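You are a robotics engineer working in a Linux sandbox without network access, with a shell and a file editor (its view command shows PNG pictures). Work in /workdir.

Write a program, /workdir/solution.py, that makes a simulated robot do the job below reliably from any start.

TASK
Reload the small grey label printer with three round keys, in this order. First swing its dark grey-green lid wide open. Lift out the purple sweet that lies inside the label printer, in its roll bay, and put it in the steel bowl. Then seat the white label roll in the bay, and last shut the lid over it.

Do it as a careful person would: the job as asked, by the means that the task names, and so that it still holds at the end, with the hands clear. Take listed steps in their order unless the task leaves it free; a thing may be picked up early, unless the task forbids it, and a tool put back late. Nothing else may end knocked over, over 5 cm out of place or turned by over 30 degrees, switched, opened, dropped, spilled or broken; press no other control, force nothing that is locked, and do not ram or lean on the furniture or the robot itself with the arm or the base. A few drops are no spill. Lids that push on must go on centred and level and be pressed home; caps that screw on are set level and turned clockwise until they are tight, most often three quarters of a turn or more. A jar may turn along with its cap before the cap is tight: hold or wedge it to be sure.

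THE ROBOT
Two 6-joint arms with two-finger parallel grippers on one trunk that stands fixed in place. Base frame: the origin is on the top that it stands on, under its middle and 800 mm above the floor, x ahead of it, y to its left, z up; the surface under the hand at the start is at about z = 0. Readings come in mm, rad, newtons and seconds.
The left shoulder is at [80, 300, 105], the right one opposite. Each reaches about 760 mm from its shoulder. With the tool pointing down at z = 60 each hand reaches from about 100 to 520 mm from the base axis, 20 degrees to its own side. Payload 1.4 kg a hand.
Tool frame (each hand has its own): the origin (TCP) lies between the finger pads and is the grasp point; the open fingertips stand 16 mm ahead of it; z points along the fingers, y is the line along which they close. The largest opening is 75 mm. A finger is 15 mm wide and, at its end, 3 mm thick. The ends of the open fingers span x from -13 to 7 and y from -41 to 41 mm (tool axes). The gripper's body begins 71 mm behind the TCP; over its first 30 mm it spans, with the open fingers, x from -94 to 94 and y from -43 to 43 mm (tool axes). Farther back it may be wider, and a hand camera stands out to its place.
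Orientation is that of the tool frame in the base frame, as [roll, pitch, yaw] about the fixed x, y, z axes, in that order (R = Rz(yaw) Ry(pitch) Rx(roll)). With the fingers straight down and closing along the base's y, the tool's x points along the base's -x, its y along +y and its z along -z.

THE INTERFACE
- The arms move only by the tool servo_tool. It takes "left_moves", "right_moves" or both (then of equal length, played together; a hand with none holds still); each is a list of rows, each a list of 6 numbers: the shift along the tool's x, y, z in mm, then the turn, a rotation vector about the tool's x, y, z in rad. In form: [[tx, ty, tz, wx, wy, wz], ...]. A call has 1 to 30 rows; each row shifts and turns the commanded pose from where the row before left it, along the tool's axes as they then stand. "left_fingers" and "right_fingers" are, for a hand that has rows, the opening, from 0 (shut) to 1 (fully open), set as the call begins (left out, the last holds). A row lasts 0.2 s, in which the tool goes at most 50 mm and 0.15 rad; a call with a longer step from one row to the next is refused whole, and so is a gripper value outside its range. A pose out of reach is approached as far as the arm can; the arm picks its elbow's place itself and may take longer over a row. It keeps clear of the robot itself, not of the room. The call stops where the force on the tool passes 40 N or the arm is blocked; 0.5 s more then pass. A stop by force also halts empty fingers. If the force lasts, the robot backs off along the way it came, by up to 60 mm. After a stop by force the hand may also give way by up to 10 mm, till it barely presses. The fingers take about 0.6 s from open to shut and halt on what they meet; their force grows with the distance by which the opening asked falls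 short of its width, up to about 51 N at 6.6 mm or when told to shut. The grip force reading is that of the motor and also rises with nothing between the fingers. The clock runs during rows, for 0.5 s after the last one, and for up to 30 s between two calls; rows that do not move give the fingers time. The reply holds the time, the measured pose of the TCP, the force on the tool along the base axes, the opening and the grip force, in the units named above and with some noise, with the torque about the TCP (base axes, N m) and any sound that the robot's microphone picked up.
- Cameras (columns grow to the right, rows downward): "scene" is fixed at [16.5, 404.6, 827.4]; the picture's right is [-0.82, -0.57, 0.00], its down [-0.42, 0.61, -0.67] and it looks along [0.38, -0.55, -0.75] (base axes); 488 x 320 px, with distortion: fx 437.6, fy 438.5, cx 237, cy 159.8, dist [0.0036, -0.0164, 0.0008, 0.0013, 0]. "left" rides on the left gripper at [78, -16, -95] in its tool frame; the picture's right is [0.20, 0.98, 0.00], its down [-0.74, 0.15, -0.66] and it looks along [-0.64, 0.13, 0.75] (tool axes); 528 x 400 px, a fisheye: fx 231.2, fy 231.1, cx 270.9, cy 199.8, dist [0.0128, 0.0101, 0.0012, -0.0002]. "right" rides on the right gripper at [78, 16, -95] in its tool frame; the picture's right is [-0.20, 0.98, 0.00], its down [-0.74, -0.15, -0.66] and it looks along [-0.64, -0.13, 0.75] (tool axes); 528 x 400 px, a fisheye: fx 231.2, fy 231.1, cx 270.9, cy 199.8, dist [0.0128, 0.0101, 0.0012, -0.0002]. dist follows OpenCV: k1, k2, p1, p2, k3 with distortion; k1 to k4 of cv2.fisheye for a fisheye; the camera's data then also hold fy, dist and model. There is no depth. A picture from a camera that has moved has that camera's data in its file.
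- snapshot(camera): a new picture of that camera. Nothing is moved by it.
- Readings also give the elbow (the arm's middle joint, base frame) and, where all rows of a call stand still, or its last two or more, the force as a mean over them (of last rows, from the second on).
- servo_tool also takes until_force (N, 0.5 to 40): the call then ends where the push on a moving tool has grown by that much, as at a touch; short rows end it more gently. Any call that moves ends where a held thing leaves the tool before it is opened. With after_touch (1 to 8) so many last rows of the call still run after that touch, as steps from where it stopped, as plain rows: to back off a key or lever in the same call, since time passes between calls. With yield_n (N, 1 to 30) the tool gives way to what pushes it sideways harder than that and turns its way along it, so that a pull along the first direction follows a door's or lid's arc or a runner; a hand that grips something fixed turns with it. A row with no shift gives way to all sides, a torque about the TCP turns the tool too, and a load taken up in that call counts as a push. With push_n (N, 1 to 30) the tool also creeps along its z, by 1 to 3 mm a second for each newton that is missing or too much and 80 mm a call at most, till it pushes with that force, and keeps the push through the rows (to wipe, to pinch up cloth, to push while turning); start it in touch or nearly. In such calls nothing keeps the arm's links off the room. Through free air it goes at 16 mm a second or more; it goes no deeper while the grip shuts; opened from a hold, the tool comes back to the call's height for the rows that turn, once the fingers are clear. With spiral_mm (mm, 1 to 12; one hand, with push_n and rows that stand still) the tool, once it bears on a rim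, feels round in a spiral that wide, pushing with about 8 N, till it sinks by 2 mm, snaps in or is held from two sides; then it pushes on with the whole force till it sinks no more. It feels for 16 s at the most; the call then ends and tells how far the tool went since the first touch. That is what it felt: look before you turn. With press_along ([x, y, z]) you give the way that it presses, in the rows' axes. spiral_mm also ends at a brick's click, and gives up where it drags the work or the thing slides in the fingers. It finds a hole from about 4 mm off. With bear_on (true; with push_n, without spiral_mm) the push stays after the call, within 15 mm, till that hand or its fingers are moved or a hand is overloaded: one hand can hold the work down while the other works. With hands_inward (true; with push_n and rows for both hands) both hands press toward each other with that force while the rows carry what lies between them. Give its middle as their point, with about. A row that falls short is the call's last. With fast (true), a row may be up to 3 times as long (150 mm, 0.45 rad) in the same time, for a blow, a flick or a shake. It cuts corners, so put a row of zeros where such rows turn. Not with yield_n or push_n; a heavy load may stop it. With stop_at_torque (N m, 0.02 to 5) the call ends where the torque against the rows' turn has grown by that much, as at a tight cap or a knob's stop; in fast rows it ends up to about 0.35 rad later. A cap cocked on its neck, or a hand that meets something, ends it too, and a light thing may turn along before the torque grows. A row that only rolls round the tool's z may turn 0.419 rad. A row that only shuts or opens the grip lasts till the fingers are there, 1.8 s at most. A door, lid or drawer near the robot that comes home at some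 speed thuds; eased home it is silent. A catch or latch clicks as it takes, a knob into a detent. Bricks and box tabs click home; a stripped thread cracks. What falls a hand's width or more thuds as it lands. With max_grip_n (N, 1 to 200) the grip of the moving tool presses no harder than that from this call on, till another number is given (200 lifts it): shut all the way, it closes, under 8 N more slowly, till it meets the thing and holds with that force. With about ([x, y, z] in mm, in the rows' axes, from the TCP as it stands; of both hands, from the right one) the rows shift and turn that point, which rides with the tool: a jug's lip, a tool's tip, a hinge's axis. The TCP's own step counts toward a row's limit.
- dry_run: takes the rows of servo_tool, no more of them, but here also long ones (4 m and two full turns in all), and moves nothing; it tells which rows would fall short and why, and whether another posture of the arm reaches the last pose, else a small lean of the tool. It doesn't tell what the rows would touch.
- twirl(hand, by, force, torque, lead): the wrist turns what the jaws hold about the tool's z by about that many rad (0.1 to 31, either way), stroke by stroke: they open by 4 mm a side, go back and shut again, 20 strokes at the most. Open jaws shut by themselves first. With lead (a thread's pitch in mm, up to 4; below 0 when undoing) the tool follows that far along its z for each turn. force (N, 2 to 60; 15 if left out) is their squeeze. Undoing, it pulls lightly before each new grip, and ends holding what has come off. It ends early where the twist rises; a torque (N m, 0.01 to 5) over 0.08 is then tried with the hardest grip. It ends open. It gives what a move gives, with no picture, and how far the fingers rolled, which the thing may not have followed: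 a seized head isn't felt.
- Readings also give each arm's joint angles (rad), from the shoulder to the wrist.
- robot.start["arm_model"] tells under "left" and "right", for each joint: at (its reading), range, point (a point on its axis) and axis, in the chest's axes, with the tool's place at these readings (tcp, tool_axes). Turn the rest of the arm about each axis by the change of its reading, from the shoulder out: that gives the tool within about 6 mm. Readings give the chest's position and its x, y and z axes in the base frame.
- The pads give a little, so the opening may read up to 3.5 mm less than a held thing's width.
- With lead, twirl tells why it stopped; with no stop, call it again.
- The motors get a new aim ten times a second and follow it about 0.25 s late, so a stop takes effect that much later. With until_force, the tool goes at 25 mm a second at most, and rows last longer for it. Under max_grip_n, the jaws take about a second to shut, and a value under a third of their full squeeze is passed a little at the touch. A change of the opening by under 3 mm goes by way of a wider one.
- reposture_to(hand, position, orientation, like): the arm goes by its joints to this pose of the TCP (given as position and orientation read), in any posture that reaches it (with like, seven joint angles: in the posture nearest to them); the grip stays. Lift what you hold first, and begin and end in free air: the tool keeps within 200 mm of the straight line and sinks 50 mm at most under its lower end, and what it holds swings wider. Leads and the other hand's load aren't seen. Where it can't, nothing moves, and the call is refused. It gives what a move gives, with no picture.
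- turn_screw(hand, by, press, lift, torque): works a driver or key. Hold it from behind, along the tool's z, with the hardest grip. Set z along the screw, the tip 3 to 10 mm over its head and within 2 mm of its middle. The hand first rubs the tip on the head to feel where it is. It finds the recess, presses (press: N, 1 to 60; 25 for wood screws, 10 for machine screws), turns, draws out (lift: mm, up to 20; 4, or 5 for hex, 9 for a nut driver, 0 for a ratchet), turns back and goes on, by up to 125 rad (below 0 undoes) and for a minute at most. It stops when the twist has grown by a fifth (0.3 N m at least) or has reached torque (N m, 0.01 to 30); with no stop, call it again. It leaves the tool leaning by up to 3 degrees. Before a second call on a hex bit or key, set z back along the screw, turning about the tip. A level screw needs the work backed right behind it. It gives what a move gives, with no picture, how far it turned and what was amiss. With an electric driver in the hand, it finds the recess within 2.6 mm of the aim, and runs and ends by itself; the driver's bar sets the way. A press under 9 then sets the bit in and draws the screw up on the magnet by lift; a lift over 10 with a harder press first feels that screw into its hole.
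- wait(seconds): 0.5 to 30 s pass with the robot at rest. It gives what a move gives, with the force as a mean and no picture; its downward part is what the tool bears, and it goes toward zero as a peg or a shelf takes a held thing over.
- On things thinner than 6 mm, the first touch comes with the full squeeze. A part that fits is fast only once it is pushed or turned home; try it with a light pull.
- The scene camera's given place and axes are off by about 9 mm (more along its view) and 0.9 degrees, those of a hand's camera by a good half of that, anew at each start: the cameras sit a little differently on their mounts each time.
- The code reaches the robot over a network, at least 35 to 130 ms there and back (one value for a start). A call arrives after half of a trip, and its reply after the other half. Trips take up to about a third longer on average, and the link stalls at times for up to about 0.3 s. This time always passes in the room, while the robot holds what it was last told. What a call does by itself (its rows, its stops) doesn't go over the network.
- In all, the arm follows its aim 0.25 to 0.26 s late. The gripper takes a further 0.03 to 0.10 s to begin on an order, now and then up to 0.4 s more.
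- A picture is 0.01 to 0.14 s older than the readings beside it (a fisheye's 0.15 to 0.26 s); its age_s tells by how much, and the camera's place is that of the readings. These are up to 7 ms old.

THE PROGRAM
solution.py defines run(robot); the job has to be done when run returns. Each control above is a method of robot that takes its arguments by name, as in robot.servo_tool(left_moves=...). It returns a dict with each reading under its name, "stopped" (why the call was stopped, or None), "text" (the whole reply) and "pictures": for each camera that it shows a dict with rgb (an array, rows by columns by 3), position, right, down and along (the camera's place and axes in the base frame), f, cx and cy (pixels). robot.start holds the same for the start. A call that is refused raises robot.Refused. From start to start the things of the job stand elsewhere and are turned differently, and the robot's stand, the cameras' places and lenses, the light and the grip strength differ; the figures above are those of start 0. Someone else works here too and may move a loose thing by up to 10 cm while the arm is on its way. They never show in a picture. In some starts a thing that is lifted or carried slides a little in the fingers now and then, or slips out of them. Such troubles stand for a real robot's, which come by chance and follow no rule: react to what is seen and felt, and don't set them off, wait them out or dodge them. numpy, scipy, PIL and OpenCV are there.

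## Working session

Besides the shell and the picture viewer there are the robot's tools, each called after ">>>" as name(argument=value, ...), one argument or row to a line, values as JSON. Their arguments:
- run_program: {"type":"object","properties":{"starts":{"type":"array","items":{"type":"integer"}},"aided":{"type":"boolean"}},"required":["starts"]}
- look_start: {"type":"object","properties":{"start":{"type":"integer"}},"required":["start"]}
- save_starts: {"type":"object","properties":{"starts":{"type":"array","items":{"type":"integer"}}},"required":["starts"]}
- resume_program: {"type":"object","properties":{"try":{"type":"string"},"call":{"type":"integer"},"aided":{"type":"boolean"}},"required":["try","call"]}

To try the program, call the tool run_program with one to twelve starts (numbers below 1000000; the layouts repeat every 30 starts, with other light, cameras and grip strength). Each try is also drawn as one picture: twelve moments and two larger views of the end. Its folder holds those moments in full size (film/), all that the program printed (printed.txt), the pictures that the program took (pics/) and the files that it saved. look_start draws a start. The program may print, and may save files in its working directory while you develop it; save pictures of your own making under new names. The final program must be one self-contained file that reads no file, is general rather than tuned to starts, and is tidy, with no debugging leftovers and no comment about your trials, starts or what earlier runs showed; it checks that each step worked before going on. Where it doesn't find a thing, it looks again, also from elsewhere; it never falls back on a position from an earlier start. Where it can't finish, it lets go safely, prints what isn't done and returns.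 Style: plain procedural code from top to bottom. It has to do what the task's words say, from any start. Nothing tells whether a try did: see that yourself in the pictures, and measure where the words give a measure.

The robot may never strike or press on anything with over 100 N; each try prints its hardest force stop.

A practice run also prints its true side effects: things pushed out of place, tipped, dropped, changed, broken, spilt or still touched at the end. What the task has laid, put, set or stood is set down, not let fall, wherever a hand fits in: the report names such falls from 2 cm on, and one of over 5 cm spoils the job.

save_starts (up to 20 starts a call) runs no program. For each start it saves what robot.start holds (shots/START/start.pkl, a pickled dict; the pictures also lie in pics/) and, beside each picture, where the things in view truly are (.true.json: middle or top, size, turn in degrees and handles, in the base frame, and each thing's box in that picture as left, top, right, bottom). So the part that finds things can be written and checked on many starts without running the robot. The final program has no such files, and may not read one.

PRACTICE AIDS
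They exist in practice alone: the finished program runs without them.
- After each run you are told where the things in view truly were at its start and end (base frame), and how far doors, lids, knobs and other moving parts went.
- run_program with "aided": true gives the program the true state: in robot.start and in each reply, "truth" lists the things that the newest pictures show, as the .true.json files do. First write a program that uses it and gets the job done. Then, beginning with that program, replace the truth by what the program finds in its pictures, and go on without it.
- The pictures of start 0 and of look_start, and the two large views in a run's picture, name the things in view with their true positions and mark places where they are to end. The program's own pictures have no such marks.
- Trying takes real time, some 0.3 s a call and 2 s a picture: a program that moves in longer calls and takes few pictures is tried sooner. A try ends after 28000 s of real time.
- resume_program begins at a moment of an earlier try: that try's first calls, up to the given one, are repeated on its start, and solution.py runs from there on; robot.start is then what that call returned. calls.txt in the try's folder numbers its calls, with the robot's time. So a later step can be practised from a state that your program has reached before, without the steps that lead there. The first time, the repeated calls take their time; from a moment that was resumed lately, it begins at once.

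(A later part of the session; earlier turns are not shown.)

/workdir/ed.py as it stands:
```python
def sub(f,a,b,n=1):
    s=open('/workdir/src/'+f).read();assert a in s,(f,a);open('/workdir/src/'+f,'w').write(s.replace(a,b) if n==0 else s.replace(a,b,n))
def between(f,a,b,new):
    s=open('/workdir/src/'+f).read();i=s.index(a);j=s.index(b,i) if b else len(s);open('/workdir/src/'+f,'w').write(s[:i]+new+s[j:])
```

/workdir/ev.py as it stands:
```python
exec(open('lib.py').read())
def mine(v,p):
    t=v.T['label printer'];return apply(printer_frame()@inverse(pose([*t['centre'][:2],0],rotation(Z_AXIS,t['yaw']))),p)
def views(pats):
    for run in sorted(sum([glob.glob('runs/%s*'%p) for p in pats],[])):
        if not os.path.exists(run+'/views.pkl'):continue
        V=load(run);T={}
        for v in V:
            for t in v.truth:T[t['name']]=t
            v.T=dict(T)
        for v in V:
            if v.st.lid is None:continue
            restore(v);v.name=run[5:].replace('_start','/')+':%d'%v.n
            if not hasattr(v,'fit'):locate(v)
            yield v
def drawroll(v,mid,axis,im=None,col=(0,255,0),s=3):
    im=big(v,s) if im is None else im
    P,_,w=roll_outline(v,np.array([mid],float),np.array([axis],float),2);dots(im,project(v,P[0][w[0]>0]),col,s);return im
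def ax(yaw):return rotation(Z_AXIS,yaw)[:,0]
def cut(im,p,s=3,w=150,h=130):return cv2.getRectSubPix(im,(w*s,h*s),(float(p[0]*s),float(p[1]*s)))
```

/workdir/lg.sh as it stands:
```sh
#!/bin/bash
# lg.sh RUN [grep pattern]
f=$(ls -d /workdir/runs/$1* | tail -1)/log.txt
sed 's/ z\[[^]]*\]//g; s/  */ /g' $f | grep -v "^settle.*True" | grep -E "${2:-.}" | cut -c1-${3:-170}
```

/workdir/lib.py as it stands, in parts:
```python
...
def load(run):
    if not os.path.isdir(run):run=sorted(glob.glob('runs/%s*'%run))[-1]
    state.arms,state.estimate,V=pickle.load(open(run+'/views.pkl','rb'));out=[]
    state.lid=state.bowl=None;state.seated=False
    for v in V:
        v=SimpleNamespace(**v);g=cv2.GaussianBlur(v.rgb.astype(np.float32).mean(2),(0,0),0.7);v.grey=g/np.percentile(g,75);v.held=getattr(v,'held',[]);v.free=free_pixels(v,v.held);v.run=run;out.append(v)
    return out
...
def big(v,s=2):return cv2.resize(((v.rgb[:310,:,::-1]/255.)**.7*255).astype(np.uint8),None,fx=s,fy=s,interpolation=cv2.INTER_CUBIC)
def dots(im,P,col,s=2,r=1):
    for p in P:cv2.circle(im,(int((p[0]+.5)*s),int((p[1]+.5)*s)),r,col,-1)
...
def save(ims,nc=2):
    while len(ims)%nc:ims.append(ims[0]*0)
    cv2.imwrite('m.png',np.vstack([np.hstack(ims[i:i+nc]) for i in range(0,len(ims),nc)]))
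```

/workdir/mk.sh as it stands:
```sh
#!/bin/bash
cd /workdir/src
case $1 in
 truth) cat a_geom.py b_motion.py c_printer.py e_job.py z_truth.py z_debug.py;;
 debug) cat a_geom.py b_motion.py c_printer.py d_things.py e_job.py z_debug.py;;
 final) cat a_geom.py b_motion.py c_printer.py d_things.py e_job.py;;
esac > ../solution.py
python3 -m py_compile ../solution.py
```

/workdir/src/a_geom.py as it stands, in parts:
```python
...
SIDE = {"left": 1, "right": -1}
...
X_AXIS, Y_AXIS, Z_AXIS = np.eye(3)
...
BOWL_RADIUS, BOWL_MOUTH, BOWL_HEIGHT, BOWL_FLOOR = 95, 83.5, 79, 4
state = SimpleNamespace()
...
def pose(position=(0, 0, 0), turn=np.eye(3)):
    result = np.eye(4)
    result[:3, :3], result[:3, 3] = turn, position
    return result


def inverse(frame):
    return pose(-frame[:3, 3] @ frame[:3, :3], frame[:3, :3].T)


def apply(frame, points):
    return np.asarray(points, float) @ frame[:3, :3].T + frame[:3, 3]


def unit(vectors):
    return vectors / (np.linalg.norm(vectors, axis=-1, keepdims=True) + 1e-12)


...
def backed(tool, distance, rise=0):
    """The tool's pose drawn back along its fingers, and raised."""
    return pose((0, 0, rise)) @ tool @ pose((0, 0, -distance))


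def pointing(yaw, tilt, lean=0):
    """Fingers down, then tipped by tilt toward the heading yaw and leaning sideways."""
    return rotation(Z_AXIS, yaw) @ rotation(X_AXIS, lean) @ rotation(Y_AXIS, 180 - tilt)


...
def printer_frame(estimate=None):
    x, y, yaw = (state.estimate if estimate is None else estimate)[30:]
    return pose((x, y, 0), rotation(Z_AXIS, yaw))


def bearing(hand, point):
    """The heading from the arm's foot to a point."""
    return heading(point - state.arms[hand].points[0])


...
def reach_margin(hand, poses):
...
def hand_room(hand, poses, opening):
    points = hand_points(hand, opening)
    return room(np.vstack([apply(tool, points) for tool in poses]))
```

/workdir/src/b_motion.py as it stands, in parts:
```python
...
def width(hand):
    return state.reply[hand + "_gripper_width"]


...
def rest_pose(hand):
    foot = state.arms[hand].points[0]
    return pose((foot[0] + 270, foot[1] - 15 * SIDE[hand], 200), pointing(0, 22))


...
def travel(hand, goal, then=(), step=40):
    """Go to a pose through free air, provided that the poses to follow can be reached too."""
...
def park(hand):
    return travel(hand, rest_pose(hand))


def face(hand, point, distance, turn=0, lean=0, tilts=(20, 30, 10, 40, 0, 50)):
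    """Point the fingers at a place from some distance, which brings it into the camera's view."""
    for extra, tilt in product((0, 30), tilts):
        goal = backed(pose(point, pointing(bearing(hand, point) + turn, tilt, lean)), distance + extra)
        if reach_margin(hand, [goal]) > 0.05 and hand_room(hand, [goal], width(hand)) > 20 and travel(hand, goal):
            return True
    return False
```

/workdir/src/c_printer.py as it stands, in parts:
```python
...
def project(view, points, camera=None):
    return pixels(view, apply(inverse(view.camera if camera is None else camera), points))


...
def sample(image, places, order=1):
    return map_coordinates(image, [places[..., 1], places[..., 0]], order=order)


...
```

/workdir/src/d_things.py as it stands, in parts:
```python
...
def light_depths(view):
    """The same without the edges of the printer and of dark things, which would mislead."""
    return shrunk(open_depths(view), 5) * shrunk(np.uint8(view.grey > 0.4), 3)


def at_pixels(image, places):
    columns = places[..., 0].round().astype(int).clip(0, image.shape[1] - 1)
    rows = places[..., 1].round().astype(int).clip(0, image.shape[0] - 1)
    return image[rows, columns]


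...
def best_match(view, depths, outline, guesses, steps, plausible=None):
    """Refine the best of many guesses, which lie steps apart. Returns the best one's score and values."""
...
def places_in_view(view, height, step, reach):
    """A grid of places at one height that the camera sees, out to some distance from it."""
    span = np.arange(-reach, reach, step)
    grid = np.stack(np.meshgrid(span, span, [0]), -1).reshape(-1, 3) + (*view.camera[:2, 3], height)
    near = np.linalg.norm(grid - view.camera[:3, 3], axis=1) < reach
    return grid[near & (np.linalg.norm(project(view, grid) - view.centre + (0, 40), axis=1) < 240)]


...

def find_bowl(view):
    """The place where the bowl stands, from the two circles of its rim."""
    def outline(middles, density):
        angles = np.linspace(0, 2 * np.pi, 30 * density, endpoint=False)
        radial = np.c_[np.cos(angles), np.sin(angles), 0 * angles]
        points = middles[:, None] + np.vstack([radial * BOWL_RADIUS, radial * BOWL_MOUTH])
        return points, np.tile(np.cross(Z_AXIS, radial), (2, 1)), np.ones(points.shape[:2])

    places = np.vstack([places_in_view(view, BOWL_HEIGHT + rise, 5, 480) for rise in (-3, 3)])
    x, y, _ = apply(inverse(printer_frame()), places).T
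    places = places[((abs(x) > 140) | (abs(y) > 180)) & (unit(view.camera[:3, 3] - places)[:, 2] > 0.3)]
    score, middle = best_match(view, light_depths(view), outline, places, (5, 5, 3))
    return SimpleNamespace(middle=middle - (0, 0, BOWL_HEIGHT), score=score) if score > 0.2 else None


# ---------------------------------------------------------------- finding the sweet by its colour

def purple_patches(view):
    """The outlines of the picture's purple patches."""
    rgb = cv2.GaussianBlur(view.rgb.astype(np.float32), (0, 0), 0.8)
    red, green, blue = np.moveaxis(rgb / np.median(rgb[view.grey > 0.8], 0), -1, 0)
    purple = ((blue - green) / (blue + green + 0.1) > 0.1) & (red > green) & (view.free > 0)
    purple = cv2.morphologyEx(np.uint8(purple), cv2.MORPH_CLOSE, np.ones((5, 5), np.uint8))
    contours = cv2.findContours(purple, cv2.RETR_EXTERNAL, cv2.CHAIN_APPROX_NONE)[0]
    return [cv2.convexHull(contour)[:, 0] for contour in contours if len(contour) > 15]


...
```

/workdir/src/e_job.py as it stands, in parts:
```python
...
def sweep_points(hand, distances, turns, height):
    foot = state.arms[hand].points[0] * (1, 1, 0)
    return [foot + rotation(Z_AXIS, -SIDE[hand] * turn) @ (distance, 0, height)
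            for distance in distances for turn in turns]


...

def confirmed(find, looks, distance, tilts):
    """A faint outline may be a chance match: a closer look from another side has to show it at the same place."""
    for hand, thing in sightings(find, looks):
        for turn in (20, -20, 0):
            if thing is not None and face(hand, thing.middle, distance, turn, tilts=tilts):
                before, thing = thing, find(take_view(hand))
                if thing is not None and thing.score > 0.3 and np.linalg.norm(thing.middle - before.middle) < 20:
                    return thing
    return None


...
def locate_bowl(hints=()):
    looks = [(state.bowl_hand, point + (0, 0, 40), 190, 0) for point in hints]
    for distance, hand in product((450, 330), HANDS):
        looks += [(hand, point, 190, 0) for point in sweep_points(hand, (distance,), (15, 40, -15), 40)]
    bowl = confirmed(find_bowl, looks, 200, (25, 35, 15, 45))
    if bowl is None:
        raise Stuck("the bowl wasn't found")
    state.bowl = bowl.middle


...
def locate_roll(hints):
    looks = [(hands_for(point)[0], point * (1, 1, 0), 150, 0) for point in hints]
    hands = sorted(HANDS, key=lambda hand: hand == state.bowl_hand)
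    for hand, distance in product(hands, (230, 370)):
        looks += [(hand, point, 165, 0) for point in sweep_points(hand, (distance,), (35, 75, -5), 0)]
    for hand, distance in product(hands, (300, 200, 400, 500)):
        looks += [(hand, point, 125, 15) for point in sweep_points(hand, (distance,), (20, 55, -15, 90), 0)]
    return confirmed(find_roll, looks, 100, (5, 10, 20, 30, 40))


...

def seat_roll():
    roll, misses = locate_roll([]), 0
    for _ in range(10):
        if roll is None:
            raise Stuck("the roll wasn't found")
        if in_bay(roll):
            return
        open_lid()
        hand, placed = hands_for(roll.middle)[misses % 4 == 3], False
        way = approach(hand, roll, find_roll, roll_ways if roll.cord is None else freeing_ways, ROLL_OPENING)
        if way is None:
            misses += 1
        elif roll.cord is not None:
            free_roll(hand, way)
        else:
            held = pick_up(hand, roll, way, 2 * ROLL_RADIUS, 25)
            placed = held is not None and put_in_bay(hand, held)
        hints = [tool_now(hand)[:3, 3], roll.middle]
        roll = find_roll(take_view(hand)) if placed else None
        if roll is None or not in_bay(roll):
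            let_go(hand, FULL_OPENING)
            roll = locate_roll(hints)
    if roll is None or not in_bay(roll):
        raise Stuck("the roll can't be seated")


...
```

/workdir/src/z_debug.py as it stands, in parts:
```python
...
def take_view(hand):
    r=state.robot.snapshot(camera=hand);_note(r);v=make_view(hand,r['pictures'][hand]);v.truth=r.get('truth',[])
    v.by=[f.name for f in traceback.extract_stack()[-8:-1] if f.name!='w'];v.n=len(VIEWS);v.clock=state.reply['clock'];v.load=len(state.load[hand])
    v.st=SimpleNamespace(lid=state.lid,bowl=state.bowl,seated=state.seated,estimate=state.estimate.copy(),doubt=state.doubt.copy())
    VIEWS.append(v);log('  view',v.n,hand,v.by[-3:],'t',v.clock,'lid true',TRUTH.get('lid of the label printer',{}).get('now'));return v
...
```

```bash
cd /workdir && cat > t.py <<'E'
exec(open('ed.py').read())
between('d_things.py','def find_bowl','# ---------------------------------------------------------------- finding the sweet','''def find_bowl(view):
    """The place where the bowl stands, from the two circles of its rim, which enclose dull steel."""
    angles = np.linspace(0, 2 * np.pi, 60, endpoint=False)
    circle = np.c_[np.cos(angles), np.sin(angles), 0 * angles]

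    def outline(middles, density):
        radial = circle[::2 // density]
        points = middles[:, None] + np.vstack([radial * BOWL_RADIUS, radial * BOWL_MOUTH])
        return points, np.tile(np.cross(Z_AXIS, radial), (2, 1)), np.ones(points.shape[:2])

    def tone(middle, radii):
        places = project(view, middle + np.vstack([circle * radius for radius in radii]))
        places = places[at_pixels(view.free, places) > 0]
        return np.median(sample(view.grey, places)) if len(places) else np.nan

    def dull(middle):
        return tone(middle, (30, 50, 70)) < 0.89 * tone(middle, (110, 125))

    places = np.vstack([places_in_view(view, BOWL_HEIGHT + rise, 5, 480) for rise in (-3, 3)])
    x, y, _ = apply(inverse(printer_frame()), places).T
    places = places[((abs(x) > 140) | (abs(y) > 180)) & (unit(view.camera[:3, 3] - places)[:, 2] > 0.3)]
    score, middle = best_match(view, light_depths(view), outline, places, (5, 5, 3), dull)
    return SimpleNamespace(middle=middle - (0, 0, BOWL_HEIGHT), score=score) if score > 0.22 else None


''')
between('b_motion.py','def face(',None,'''def face(hand, point, distance, turn=0, lean=0, tilts=(20, 30, 10, 40, 0, 50)):
    """Point the fingers at a place from some distance, which brings it into the camera's view.
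    Only the space between the arms is known to be free, so the hand stays within that."""
    aside = abs(state.arms[hand].points[0][1])
    point = np.clip(point, (-np.inf, -aside, 0), (np.inf, aside, np.inf))
    for extra, tilt in product((0, 30), tilts):
        goal = backed(pose(point, pointing(bearing(hand, point) + turn, tilt, lean)), distance + extra)
        if (abs(backed(goal, 150)[1, 3]) < aside + 5 and reach_margin(hand, [goal]) > 0.05
                and hand_room(hand, [goal], width(hand)) > 20 and travel(hand, goal)):
            return True
    return False


''')
sub('e_job.py','''        for turn in (20, -20, 0):
            if thing is not None and face(hand, thing.middle, distance, turn, tilts=tilts):''','''        for turn in (20, 0, -20, 40):
            if thing is not None and face(hand, thing.middle, distance, turn * SIDE[hand], tilts=tilts):''')
sub('e_job.py','(15, 40, -15), 40)]','(15, 40, 0), 40)]')
sub('e_job.py','(35, 75, -5), 0)]','(35, 75, 0), 0)]')
sub('e_job.py','''[(hand, point, 125, 15) for point in sweep_points(hand, (distance,), (20, 55, -15, 90), 0)]''','''[(hand, point, 125, 15 * SIDE[hand]) for point in sweep_points(hand, (distance,), (20, 55, 0, 90), 0)]''')
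E
python3 t.py
cat > t2.py <<'E'
exec(open('ev.py').read())
for v in views(sys.argv[1:]):
    if 'locate_bowl' in v.by or 'put_in_bowl' in v.by:
        b=find_bowl(v);t=mine(v,v.T['steel mixing bowl']['centre'])*(1,1,0)
        uv=project(v,t+(0,0,79))
        if b is None:print(v.name,'none','%d'%np.linalg.norm(uv-v.centre),uv,v.hand)
        else:print(v.name,'OK ' if np.linalg.norm((b.middle-t)[:2])<20 else 'BAD','%.2f'%b.score,b.middle-t,uv,v.hand,v.by[-2:],flush=True)
E
export OMP_NUM_THREADS=1; (python3 t2.py 013_start74 013_start75 011 > o1.txt & python3 t2.py 013_start78 013_start89 012 > o2.txt; wait); cat o1.txt o2.txt | awk '{print $2, $3}' | sort -k1,1 -k2,2n | awk '{a[$1]=a[$1]" "$2} END{for(k in a)print k,a[k]}' | cut -c1-200;grep -h BAD o1.txt o2.txt | cut -c1-80| head; python3 -c "
exec(open('lib.py').read());load('013');print(state.arms['left'].points,state.arms['right'].points[0])"
```

```text
none  37 43 44 48 86 87 100 107 113 155 157 165 169 177 177 185 197 208 215 218 220 221 226 239 241 243 246 246 248 253 255 258 260 260 266 266 268 271 272 273 278 279 285 295 297 298 305 308 308 311 
BAD  0.25 0.28 0.30
OK  0.29 0.29 0.29 0.29 0.31 0.31 0.31 0.32 0.32 0.32 0.34 0.34 0.34 0.34 0.35 0.35 0.35 0.35 0.35 0.36 0.36 0.36 0.36 0.36 0.36 0.36 0.36 0.36 0.36 0.36 0.37 0.37 0.37 0.37 0.37 0.37 0.37 0.37 0.37 0
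013/74:32 BAD 0.25 [  47.9 -623.8    7. ] [809.7  11.4] right ['locate_bowl', 'c
013/74:58 BAD 0.30 [ 225.5 -563.7   -2.2] [656.7  51.6] right ['locate_bowl', 'c
013/75:29 BAD 0.28 [-14.9 -19.5   7.7] [443. 155.] right ['confirmed', 'sighting
[[ 60.  300.   64.1]
 [ 80.  299.9 105. ]
 [191.4 299.4 344.4]
 [442.1 298.2 372.2]
 [481.2 298.  298. ]
 [441.5 298.  262.9]] [  60.  -300.    64.1]
```

```bash
cd /workdir && grep -n "def dull" src/d_things.py && grep -n "aside" src/b_motion.py && cat o1.txt o2.txt | awk '$2=="none" && $3<200' | cut -c1-80 && cat > t.py <<'E'
exec(open('ev.py').read())
want=[l.split()[0] for l in open('o1.txt').readlines()+open('o2.txt').readlines() if l.split()[1]=='none' and int(l.split()[2])<120]
ims=[]
for v in views(['011','012','013']):
    if v.name in want:
        im=big(v,.8);t=mine(v,v.T['steel mixing bowl']['centre'])*(1,1,0)+(0,0,79);dots(im,project(v,t[None]),(0,0,255),.8,3);cv2.putText(im,v.name,(5,20),0,.6,(0,255,255),2);ims.append(im)
save(ims,3)
E
python3 t.py
```

```text
177:    def dull(middle):
145:    aside = abs(state.arms[hand].points[0][1])
146:    point = np.clip(point, (-np.inf, -aside, 0), (np.inf, aside, np.inf))
149:        if (abs(backed(goal, 150)[1, 3]) < aside + 5 and reach_margin(hand, [goal]) > 0.05
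013/74:35 none 44 [275.9 155.2] right
013/74:54 none 107 [377.4 213. ] right
013/75:20 none 43 [274.2 156.6] left
013/75:32 none 165 [423.9 136.7] right
013/75:33 none 37 [302.8 180.7] right
013/75:34 none 177 [440.8 148.1] right
013/75:40 none 177 [436.5 136.6] right
013/75:53 none 157 [427.9 193.3] right
013/75:57 none 48 [311.1 227.3] right
013/78:33 none 87 [344.3 151.6] right
013/78:34 none 169 [440.3 211.6] right
013/78:51 none 197 [468.1 187.9] right
013/78:54 none 86 [352.5 228.6] right
013/78:55 none 155 [425.9 207.6] right
013/89:33 none 113 [367.9 141.5] right
013/89:34 none 185 [456.2 198. ] right
013/89:55 none 100 [370.8 210.7] right
```

View /workdir/m.png

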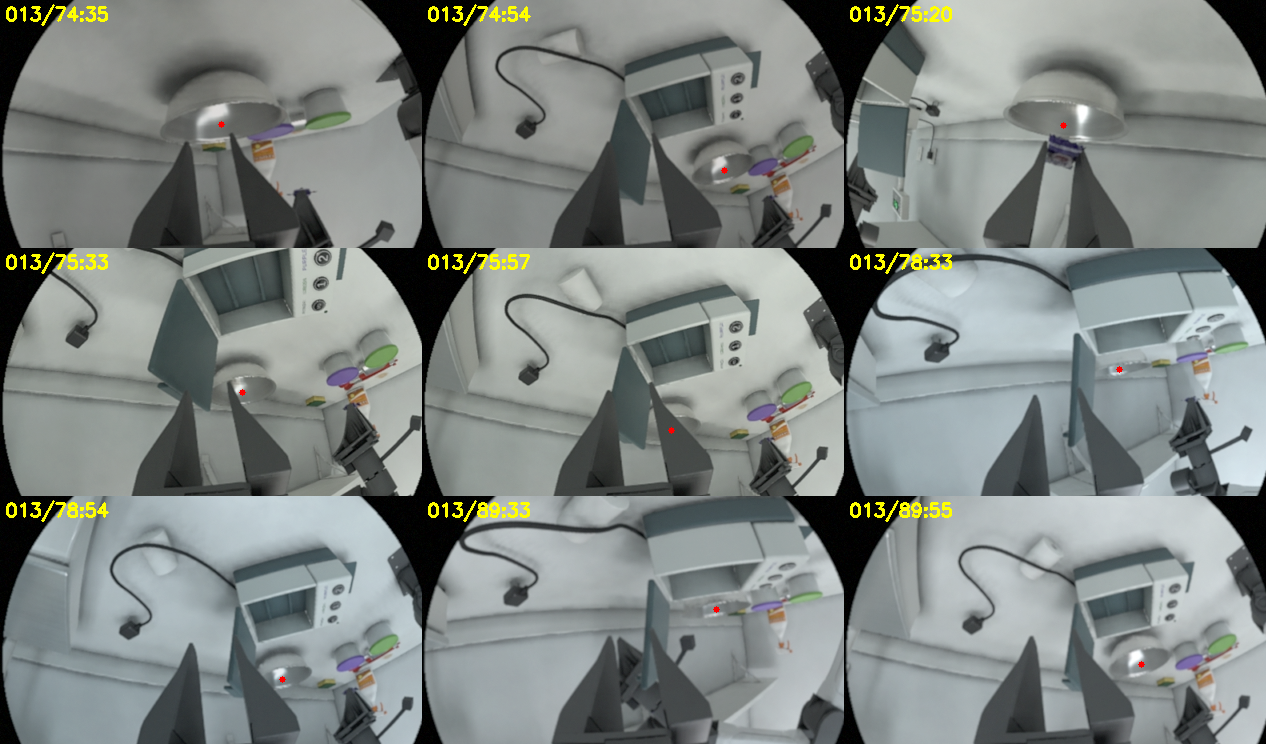

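```bash
cd /workdir && cat > t.py <<'E'
exec(open('ed.py').read())
sub('e_job.py','def confirmed(find, looks, distance, tilts):','def confirmed(find, looks, rise, distance):')
sub('e_job.py','''            if thing is not None and face(hand, thing.middle, distance, turn * SIDE[hand], tilts=tilts):
                before, thing = thing, find(take_view(hand))
                if thing is not None and thing.score > 0.3 and np.linalg.norm(thing.middle - before.middle) < 20:
                    return thing
''','''            if face(hand, thing.middle + (0, 0, rise), distance, turn * SIDE[hand], tilts=(5, 10, 20, 30, 40, 50)):
                before, thing = thing, find(take_view(hand))
                if thing is None:
                    break
                if thing.score > 0.3 and np.linalg.norm(thing.middle - before.middle) < 20:
                    return thing
''')
sub('e_job.py','confirmed(find_bowl, looks, 200, (25, 35, 15, 45))','confirmed(find_bowl, looks, 50, 130)')
sub('e_job.py','confirmed(find_roll, looks, 100, (5, 10, 20, 30, 40))','confirmed(find_roll, looks, 0, 100)')
sub('b_motion.py','''    return travel(hand, rest_pose(hand))''','''    return any(travel(hand, rest_pose(hand)) for _ in range(3))''')
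E
python3 t.py; ./mk.sh debug
```

```text
(no output)
```

>>> run_program(
  starts=[74,75,78,89],
  aided=true,
)

```text
start 74: the program ran to its end; ended at 525 s after 227 calls; force stops 6, the hardest at 55 N; side effects: none; picture: runs/014_start74/film.png
truly, at the start (base frame, mm): lid of the label printer middle [306.0, -22.0, 92.0], turned to -0.0 degrees (shut 0.0, open 105.0); steel mixing bowl middle [427.0, 256.0, 40.0], turned 4.0 degrees; label roll middle [311.0, -209.0, 21.0], turned -54.0 degrees; label printer cord middle [365.0, -219.0, 36.0]; purple tub lid middle [370.0, 430.0, 64.0], turned -90.0 degrees; label printer plug middle [518.0, -248.0, 21.0], turned -129.0 degrees; tub with the purple lid middle [370.0, 430.0, 33.0], turned -90.0 degrees; green tub lid middle [230.0, 430.0, 64.0], turned -90.0 degrees; tub with the green lid middle [230.0, 430.0, 33.0], turned -90.0 degrees; shop scale middle [370.0, -530.0, 210.0], turned -90.0 degrees; power key of the label printer middle [258.0, 68.0, 89.0], slid to -0.0 (shut 0.0, open 2.0); green sweets key of the label printer middle [234.0, 39.0, 89.0], slid to -0.0 (shut 0.0, open 2.0); sweet scoop middle [300.0, 565.0, 21.0], turned 2.0 degrees; label printer middle [267.0, 11.0, 44.0], turned -130.0 degrees; purple sweets key of the label printer middle [210.0, 9.0, 89.0], slid to -0.0 (shut 0.0, open 2.0); tub with the white lid middle [606.0, 320.0, 463.0], turned -90.0 degrees
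truly, at the end (base frame, mm): lid of the label printer middle [364.0, -71.0, 147.0], turned to 102.4 degrees (shut 0.0, open 105.0); purple sweet middle [419.0, 259.0, 10.0], turned -98.0 degrees; steel mixing bowl middle [427.0, 256.0, 40.0], turned 4.0 degrees; label roll middle [311.0, -209.0, 22.0], turned -54.0 degrees; roll bay of the label printer top [304.0, -21.0, 39.0], turned -130.0 degrees; label printer cord middle [365.0, -219.0, 37.0]; purple tub lid middle [370.0, 430.0, 64.0], turned -90.0 degrees; green tub lid middle [230.0, 430.0, 64.0], turned -90.0 degrees; tub with the purple lid middle [370.0, 430.0, 33.0], turned -90.0 degrees; tub with the green lid middle [230.0, 430.0, 33.0], turned -90.0 degrees; label printer plug middle [518.0, -248.0, 21.0], turned -129.0 degrees; shop scale middle [370.0, -530.0, 210.0], turned -90.0 degrees; purple sweets key of the label printer middle [210.0, 9.0, 89.0], slid to -0.0 (shut 0.0, open 2.0); label printer middle [267.0, 10.0, 44.0], turned -130.0 degrees; sweet scoop middle [300.0, 565.0, 21.0], turned 2.0 degrees; tub with the white lid middle [606.0, 320.0, 463.0], turned -90.0 degrees
truly, parts that move: lid of the label printer turns from 0 (shut) to 105 (open) degrees: -0 at the start, -0 to 102.7 on the way, 102.4 at the end; power key of the label printer slides from 0 (shut) to 2 (open) mm: -0 at the start, -0 to -0 on the way, -0 at the end; green sweets key of the label printer slides from 0 (shut) to 2 (open) mm: -0 at the start, -0 to -0 on the way, -0 at the end; purple sweets key of the label printer slides from 0 (shut) to 2 (open) mm: -0 at the start, -0 to -0 on the way, -0 at the end; shop scale tare button slides from 0 (shut) to 2 (open) mm: -0 at the start, -0 to -0 on the way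, -0 at the end
Stopped: the roll can't be seated. Not done: seat the roll; shut the lid.

start 75: the program ran to its end; ended at 283 s after 129 calls; force stops 1, the hardest at 46 N; side effects: labeller was pushed out of place; picture: runs/014_start75/film.png
truly, at the start (base frame, mm): lid of the label printer middle [306.0, -22.0, 92.0], turned to -0.0 degrees (shut 0.0, open 105.0); steel mixing bowl middle [562.0, 164.0, 40.0], turned -131.0 degrees; label roll middle [296.0, -187.0, 21.0], turned 49.0 degrees; label printer cord middle [362.0, -216.0, 37.0]; purple tub lid middle [370.0, 430.0, 64.0], turned -90.0 degrees; label printer plug middle [518.0, -247.0, 21.0], turned -129.0 degrees; tub with the purple lid middle [370.0, 430.0, 33.0], turned -90.0 degrees; green tub lid middle [230.0, 430.0, 64.0], turned -90.0 degrees; shop scale middle [370.0, -530.0, 210.0], turned -90.0 degrees; tub with the green lid middle [230.0, 430.0, 33.0], turned -90.0 degrees; power key of the label printer middle [258.0, 68.0, 89.0], slid to -0.0 (shut 0.0, open 2.0); green sweets key of the label printer middle [234.0, 39.0, 89.0], slid to -0.0 (shut 0.0, open 2.0); sweet scoop middle [300.0, 565.0, 21.0], turned 2.0 degrees; label printer middle [267.0, 11.0, 44.0], turned -130.0 degrees; purple sweets key of the label printer middle [210.0, 9.0, 89.0], slid to -0.0 (shut 0.0, open 2.0); tub with the white lid middle [606.0, 320.0, 463.0], turned -90.0 degrees
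truly, at the end (base frame, mm): lid of the label printer middle [291.0, -115.0, 92.0], turned to -0.0 degrees (shut 0.0, open 105.0); purple sweet middle [566.0, 164.0, 10.0], turned -109.0 degrees; steel mixing bowl middle [562.0, 164.0, 40.0], turned -131.0 degrees; label roll middle [322.0, -235.0, 22.0], turned 48.0 degrees; roll bay of the label printer top [290.0, -113.0, 39.0], turned -148.0 degrees; label printer cord middle [338.0, -210.0, 76.0]; green tub lid middle [230.0, 430.0, 64.0], turned -90.0 degrees; label printer plug middle [466.0, -186.0, 20.0], turned -124.0 degrees; tub with the green lid middle [230.0, 430.0, 33.0], turned -90.0 degrees; label printer middle [264.0, -72.0, 44.0], turned -148.0 degrees; purple sweets key of the label printer middle [209.0, -55.0, 89.0], slid to -0.0 (shut 0.0, open 2.0); shop scale middle [370.0, -530.0, 210.0], turned -90.0 degrees; green sweets key of the label printer middle [241.0, -35.0, 89.0], slid to -0.0 (shut 0.0, open 2.0); power key of the label printer middle [274.0, -15.0, 89.0], slid to -0.0 (shut 0.0, open 2.0); tub with the white lid middle [606.0, 320.0, 463.0], turned -90.0 degrees; glass storage jar middle [606.0, 140.0, 512.0], turned -90.0 degrees
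truly, parts that move: lid of the label printer turns from 0 (shut) to 105 (open) degrees: -0 at the start, -0 to 102.4 on the way, -0 at the end; power key of the label printer slides from 0 (shut) to 2 (open) mm: -0 at the start, -0 to -0 on the way, -0 at the end; green sweets key of the label printer slides from 0 (shut) to 2 (open) mm: -0 at the start, -0 to -0 on the way, -0 at the end; purple sweets key of the label printer slides from 0 (shut) to 2 (open) mm: -0 at the start, -0 to -0 on the way, -0 at the end; shop scale tare button slides from 0 (shut) to 2 (open) mm: -0 at the start, -0 to -0 on the way, -0 at the end
Stopped: the bay can't be reached. Not done: seat the roll; shut the lid.

start 78: the program ran to its end; ended at 272 s after 144 calls; force stops 0; side effects: none; picture: runs/014_start78/film.png
truly, at the start (base frame, mm): lid of the label printer middle [306.0, 28.0, 92.0], turned to -0.0 degrees (shut 0.0, open 105.0); steel mixing bowl middle [526.0, 263.0, 40.0], turned -105.0 degrees; label roll middle [317.0, -184.0, 21.0], turned 40.0 degrees; label printer cord middle [362.0, -170.0, 30.0]; label printer plug middle [518.0, -198.0, 21.0], turned -129.0 degrees; shop scale middle [370.0, -480.0, 210.0], turned -90.0 degrees; purple tub lid middle [370.0, 480.0, 64.0], turned -90.0 degrees; tub with the purple lid middle [370.0, 480.0, 33.0], turned -90.0 degrees; power key of the label printer middle [258.0, 118.0, 89.0], slid to -0.0 (shut 0.0, open 2.0); green tub lid middle [230.0, 480.0, 64.0], turned -90.0 degrees; green sweets key of the label printer middle [234.0, 89.0, 89.0], slid to -0.0 (shut 0.0, open 2.0); tub with the green lid middle [230.0, 480.0, 33.0], turned -90.0 degrees; label printer middle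 [267.0, 61.0, 44.0], turned -130.0 degrees; purple sweets key of the label printer middle [210.0, 59.0, 89.0], slid to -0.0 (shut 0.0, open 2.0); sweet scoop middle [300.0, 615.0, 21.0], turned 2.0 degrees; tub with the white lid middle [606.0, 370.0, 463.0], turned -90.0 degrees
truly, at the end (base frame, mm): lid of the label printer middle [306.0, 28.0, 92.0], turned to -0.0 degrees (shut 0.0, open 105.0); purple sweet middle [526.0, 270.0, 10.0], turned -98.0 degrees; steel mixing bowl middle [528.0, 269.0, 40.0], turned -105.0 degrees; roll bay of the label printer top [305.0, 29.0, 39.0], turned -130.0 degrees; power key of the label printer middle [259.0, 118.0, 89.0], slid to -0.0 (shut 0.0, open 2.0); label printer cord middle [358.0, -171.0, 11.0]; shop scale middle [370.0, -480.0, 210.0], turned -90.0 degrees; green sweets key of the label printer middle [234.0, 89.0, 89.0], slid to -0.0 (shut 0.0, open 2.0); purple tub lid middle [370.0, 480.0, 64.0], turned -90.0 degrees; label printer plug middle [513.0, -195.0, 20.0], turned -127.0 degrees; purple sweets key of the label printer middle [210.0, 59.0, 89.0], slid to -0.0 (shut 0.0, open 2.0); tub with the green lid middle [230.0, 480.0, 33.0], turned -90.0 degrees; label printer middle [267.0, 61.0, 44.0], turned -130.0 degrees; shop scale tare button middle [226.0, -540.0, 64.0], slid to -0.0 (shut 0.0, open 2.0); sweet scoop middle [300.0, 615.0, 21.0], turned 2.0 degrees; tub with the white lid middle [606.0, 370.0, 463.0], turned -90.0 degrees
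truly, parts that move: lid of the label printer turns from 0 (shut) to 105 (open) degrees: -0 at the start, -0 to 102.8 on the way, -0 at the end; power key of the label printer slides from 0 (shut) to 2 (open) mm: -0 at the start, -0 to -0 on the way, -0 at the end; green sweets key of the label printer slides from 0 (shut) to 2 (open) mm: -0 at the start, -0 to -0 on the way, -0 at the end; purple sweets key of the label printer slides from 0 (shut) to 2 (open) mm: -0 at the start, -0 to -0 on the way, -0 at the end; shop scale tare button slides from 0 (shut) to 2 (open) mm: -0 at the start, -0 to -0 on the way, -0 at the end
Done: the sweet is in the bowl, the roll is seated and the lid is shut.

start 89: the program ran to its end; ended at 280 s after 142 calls; force stops 0; side effects: none; picture: runs/014_start89/film.png
truly, at the start (base frame, mm): lid of the label printer middle [306.0, 28.0, 92.0], turned to -0.0 degrees (shut 0.0, open 105.0); steel mixing bowl middle [440.0, 250.0, 40.0], turned -90.0 degrees; label roll middle [309.0, -120.0, 21.0], turned 164.0 degrees; label printer cord middle [361.0, -166.0, 34.0]; label printer plug middle [517.0, -197.0, 21.0], turned -129.0 degrees; shop scale middle [370.0, -480.0, 210.0], turned -90.0 degrees; purple tub lid middle [370.0, 480.0, 64.0], turned -90.0 degrees; tub with the purple lid middle [370.0, 480.0, 33.0], turned -90.0 degrees; power key of the label printer middle [258.0, 118.0, 89.0], slid to -0.0 (shut 0.0, open 2.0); green tub lid middle [230.0, 480.0, 64.0], turned -90.0 degrees; green sweets key of the label printer middle [234.0, 89.0, 89.0], slid to -0.0 (shut 0.0, open 2.0); tub with the green lid middle [230.0, 480.0, 33.0], turned -90.0 degrees; label printer middle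 [267.0, 61.0, 44.0], turned -130.0 degrees; purple sweets key of the label printer middle [210.0, 59.0, 89.0], slid to -0.0 (shut 0.0, open 2.0); sweet scoop middle [300.0, 615.0, 21.0], turned 2.0 degrees; tub with the white lid middle [606.0, 370.0, 463.0], turned -90.0 degrees
truly, at the end (base frame, mm): lid of the label printer middle [307.0, 29.0, 92.0], turned to -0.0 degrees (shut 0.0, open 105.0); purple sweet middle [434.0, 252.0, 10.0], turned -103.0 degrees; steel mixing bowl middle [440.0, 250.0, 40.0], turned -90.0 degrees; roll bay of the label printer top [305.0, 30.0, 39.0], turned -130.0 degrees; label printer cord middle [358.0, -165.0, 33.0]; power key of the label printer middle [259.0, 118.0, 89.0], slid to -0.0 (shut 0.0, open 2.0); shop scale middle [370.0, -480.0, 210.0], turned -90.0 degrees; purple tub lid middle [370.0, 480.0, 64.0], turned -90.0 degrees; green sweets key of the label printer middle [234.0, 89.0, 89.0], slid to -0.0 (shut 0.0, open 2.0); green tub lid middle [230.0, 480.0, 64.0], turned -90.0 degrees; tub with the purple lid middle [370.0, 480.0, 33.0], turned -90.0 degrees; label printer plug middle [515.0, -197.0, 21.0], turned -128.0 degrees; purple sweets key of the label printer middle [210.0, 59.0, 89.0], slid to -0.0 (shut 0.0, open 2.0); tub with the green lid middle [230.0, 480.0, 33.0], turned -90.0 degrees; label printer middle [268.0, 61.0, 44.0], turned -130.0 degrees; shop scale tare button middle [226.0, -540.0, 64.0], slid to -0.0 (shut 0.0, open 2.0)
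truly, parts that move: lid of the label printer turns from 0 (shut) to 105 (open) degrees: -0 at the start, -0 to 104 on the way, -0 at the end; power key of the label printer slides from 0 (shut) to 2 (open) mm: -0 at the start, -0 to -0 on the way, -0 at the end; green sweets key of the label printer slides from 0 (shut) to 2 (open) mm: -0 at the start, -0 to -0 on the way, -0 at the end; purple sweets key of the label printer slides from 0 (shut) to 2 (open) mm: -0 at the start, -0 to -0 on the way, -0 at the end; shop scale tare button slides from 0 (shut) to 2 (open) mm: -0 at the start, -0 to -0 on the way, -0 at the end
Done: the sweet is in the bowl, the roll is seated and the lid is shut.
```

```bash
cd /workdir && echo 74; ./lg.sh 014_start74 "" 210 | sed -n '/find_roll/,$p' | grep -v "^ view" | head -24;  echo 75; ./lg.sh 014_start75 "" 190 | sed -n '/find_roll/,$p' | grep -v "^ view" | head -26; cat > t.py <<'E'
exec(open('ev.py').read())
ims=[]
for r in ('014_start74','014_start75'):
  n=0
  for v in views([r]):
    if 'seat_roll' in v.by and n<4:
        n+=1;im=big(v,1.25);cv2.putText(im,v.name+v.by[-1],(5,20),0,.6,(0,255,255),2);ims.append(im)
save(ims,2)
E
python3 t.py
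```

```text
74
find_roll -> middle=[ 315.3 -206.4 21.3] yaw=128.8 score=0.3 s0.27 CORD TRUE [ 309.1 -207.7 22. ] -54.0 (5.4s)
travel right P[ 306.6 -206.4 120.9] -> True t137.6 e[ 1.5 0.2 -0.2 0.2 -0.2 0.1] F[-1. 0. -0.] w29.7/0 
find_roll -> middle=[ 311.1 -210.6 21.3] yaw=124.0 score=0.5 s0.53 CORD TRUE [ 309.1 -207.7 22. ] -54.0 (5.6s)
set_fingers right 62 -> True t144.5 e[ 1. -0.2 -0.4 0.2 -0.2 0.1] F[3. 0. 0.] w61.8/0 
travel right P[ 377.4 -312.9 97.4] [4 P[ 372.4 -213. 26.4]] 40 -> True t149.1 e[-1.2 -1.6 0.8 0.1 0. 0.3] F[2. 0. 4.] w61.7/0 
go_to_best -> [4 P[ 379.2 -211.1 29.4]] 
find_roll -> middle=[ 257. -516.1 21.3] yaw=90.8 score=0.2 s0.24 TRUE [ 309.1 -207.7 22. ] -54.0 (6.2s)
set_fingers right 75 -> True t156.6 e[ 3.6 1. 4.6 1.2 -1.2 0.3] F[-0. 2. 4.] w74.5/0 
travel right P[ 324.9 -300.1 141. ] -> True t159.6 e[ 3. 0.8 -2.1 0.3 -0. -0. ] F[ 0. -1. -1.] w74.8/0 
find_roll -> middle=[ 311.1 -211.6 21.3] yaw=125.2 score=0.5 s0.51 CORD TRUE [ 309.1 -207.7 22. ] -54.0 (5.5s)
travel right P[ 302.4 -211.5 120.9] -> True t167.0 e[ 1.3 3.3 -0.9 0.6 -0.4 0.4] F[-2. -1. -1.] w74.8/0 
find_roll -> middle=[ 310.8 -210.5 21.3] yaw=124.8 score=0.5 s0.54 CORD TRUE [ 309.1 -207.7 22. ] -54.0 (5.7s)
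set_fingers right 62 -> True t174.1 e[ 1.6 2.9 -0.9 0.5 -0.2 0.1] F[-2. -1. -1.] w61.9/0 
travel right P[ 370.4 -300.1 97.4] [4 P[ 372.5 -213.1 26.4]] 40 -> True t178.5 e[ 0.5 -1.5 -2.4 -0.5 0.2 0.4] F[ 2. -1. -1.] w61.9/0 
go_to_best -> [4 P[ 379.2 -211.3 29.4]] 
find_roll -> middle=[ 310.5 -211.1 21.3] yaw=124.4 score=0.3 s0.30 TRUE [ 309.1 -207.7 22. ] -54.0 (5.5s)
slide right [2 P[ 369.4 -301.1 52.4]] -> False t185.9 e[0. 0. 0. 0. 0. 0.] F[-2. 3. 2.] w61.4/0 ['stopped in row 5 (right hand): the force on the tool passed its limit at 40 N (the readings are from after the s
slide right [1 P[ 365.4 -301.9 160.1]] -> True t187.5 e[-0.7 -0.4 -1.5 -0. 0.7 -0.2] F[ 0. -0. -2.] w61.7/0 
free_roll -> None 
set_fingers right 75 -> True t188.7 e[-0.6 -0.5 -1. -0. 0.6 -0.3] F[ 1. -0. -2.] w74.6/0 
travel right P[ 313.3 -300.1 141. ] -> True t191.7 e[-2.5 0.7 0.1 0.3 1. -0.4] F[ 2. -0. 2.] w74.6/0 
find_roll -> middle=[ 311. -211.5 21.3] yaw=126.8 score=0.5 s0.51 CORD TRUE [ 309.1 -207.7 22. ] -54.0 (6.8s)
travel right P[ 302.3 -211.5 120.9] -> True t200.5 e[1.5 3.7 1.5 0.1 0.5 0.2] F[-3. -1. -2.] w74.6/0 
find_roll -> middle=[ 311.2 -210.3 21.3] yaw=126.0 score=0.5 s0.53 CORD TRUE [ 309.1 -207.7 22. ] -54.0 (6.7s)
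75
find_roll -> middle=[ 296.5 -190.6 21.3] yaw=46.0 score=0.5 s0.49 TRUE [ 294.4 -188.2 21. ] 49.0 (5.1s)
travel right P[ 246.7 -194.9 107.9] -> True t133.4 e[-0.8 0.3 0.8 -0. 0.2 0.3] F[-2. -1. -2.] w29.9/0 
find_roll -> middle=[ 297. -189.4 21.3] yaw=47.2 score=0.5 s0.52 TRUE [ 294.4 -188.2 21. ] 49.0 (5.2s)
set_fingers right 62 -> True t140.0 e[-0.5 0.5 -0.1 -0.3 0.3 0.4] F[-1. -1. -2.] w61.6/0 
travel right P[ 311.6 -212. 92.9] [2 P[ 291.9 -194.2 24.4]] 40 -> True t144.8 e[ 0.8 -1.5 1. -0.3 -0.3 -0. ] F[0. 1. 1.] w61.6/0 
go_to_best -> [2 P[ 298.2 -191.3 27.4]] 
find_roll -> middle=[ 291.7 -188.1 21.3] yaw=49.2 score=0.5 s0.54 CORD TRUE [ 294.4 -188.2 21. ] 49.0 (5.6s)
slide right [2 P[ 298.7 -198.1 53.6]] -> True t152.1 e[-0.2 -1.3 1. -0.1 -0.1 0.3] F[1. 1. 1.] w61.6/0 
slide right [1 P[ 298.7 -198.1 53.6]] -> True t152.9 e[-0.4 -0.2 0.4 -0.1 -0. 0.3] F[-1. -1. 0.] w61.6/0 
slide right [1 P[ 293. -190. 27.4]] 8 -> True t154.4 e[ 0.5 -0.3 0.4 -0.1 -0.3 0.2] F[ 3. -0. 4.] w61.5/0 
set_fingers right 0 25 -> True t157.2 e[-0.8 0.5 -0.7 -0.2 0.1 -0. ] F[ 3. 0. -0.] w42.5/20 
slide right [2 P[ 305.1 -207.3 98.6]] 10 -> True t159.4 e[ 1.8 2.1 -2.3 0. -0.2 0. ] F[-2. 0. -2.] w42.5/20 
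pick_up -> P[-0.2 0. 5.5] 
travel right P[303.8 -22.9 135.8] [3 P[299.2 -28.1 63.3]] 25 -> True t169.9 e[ 3.3 -13.7 0.1 -3.9 -0.9 -0.1] F[-1. -7. -6.] w42.6/21 
go_to_best -> [3 P[303.8 -22.9 66.3]] (1.0s)
see_printer -> False (3.1s)
travel right P[251. -28.7 196.1] -> True t175.2 e[ 2.8 -9.4 -3.2 -3.1 -0.5 -0.1] F[ 4. 0. -1.] w42.6/21 
see_printer -> False (4.8s)
roll_in_hand -> P[-2.1 -0. 7.7] (4.0s)
travel right P[302.4 -24.5 137.8] [3 P[297.8 -29.7 65.3]] 25 -> True t187.1 e[ 1.1 -15.6 0.5 -4.1 -1. 0.1] F[-2. -7. -7.] w42.6/21 
go_to_best -> [3 P[302.4 -24.5 68.3]] (1.1s)
see_printer -> False (3.9s)
travel right P[251. -28.7 196.1] -> True t193.2 e[ 2.2 -9.3 -2.7 -2.9 -0.5 -0.3] F[ 4. 0. -1.] w42.6/20 
see_printer -> False (6.5s)
roll_in_hand -> P[-2. 0. 7.9] (5.3s)
travel right P[302.4 -24.5 138. ] [3 P[297.8 -29.7 65.5]] 25 -> True t208.4 e[ 0.9 -15.3 0.1 -3.8 -0.7 -0.3] F[-1. -5. -4.] w42.3/22 
```

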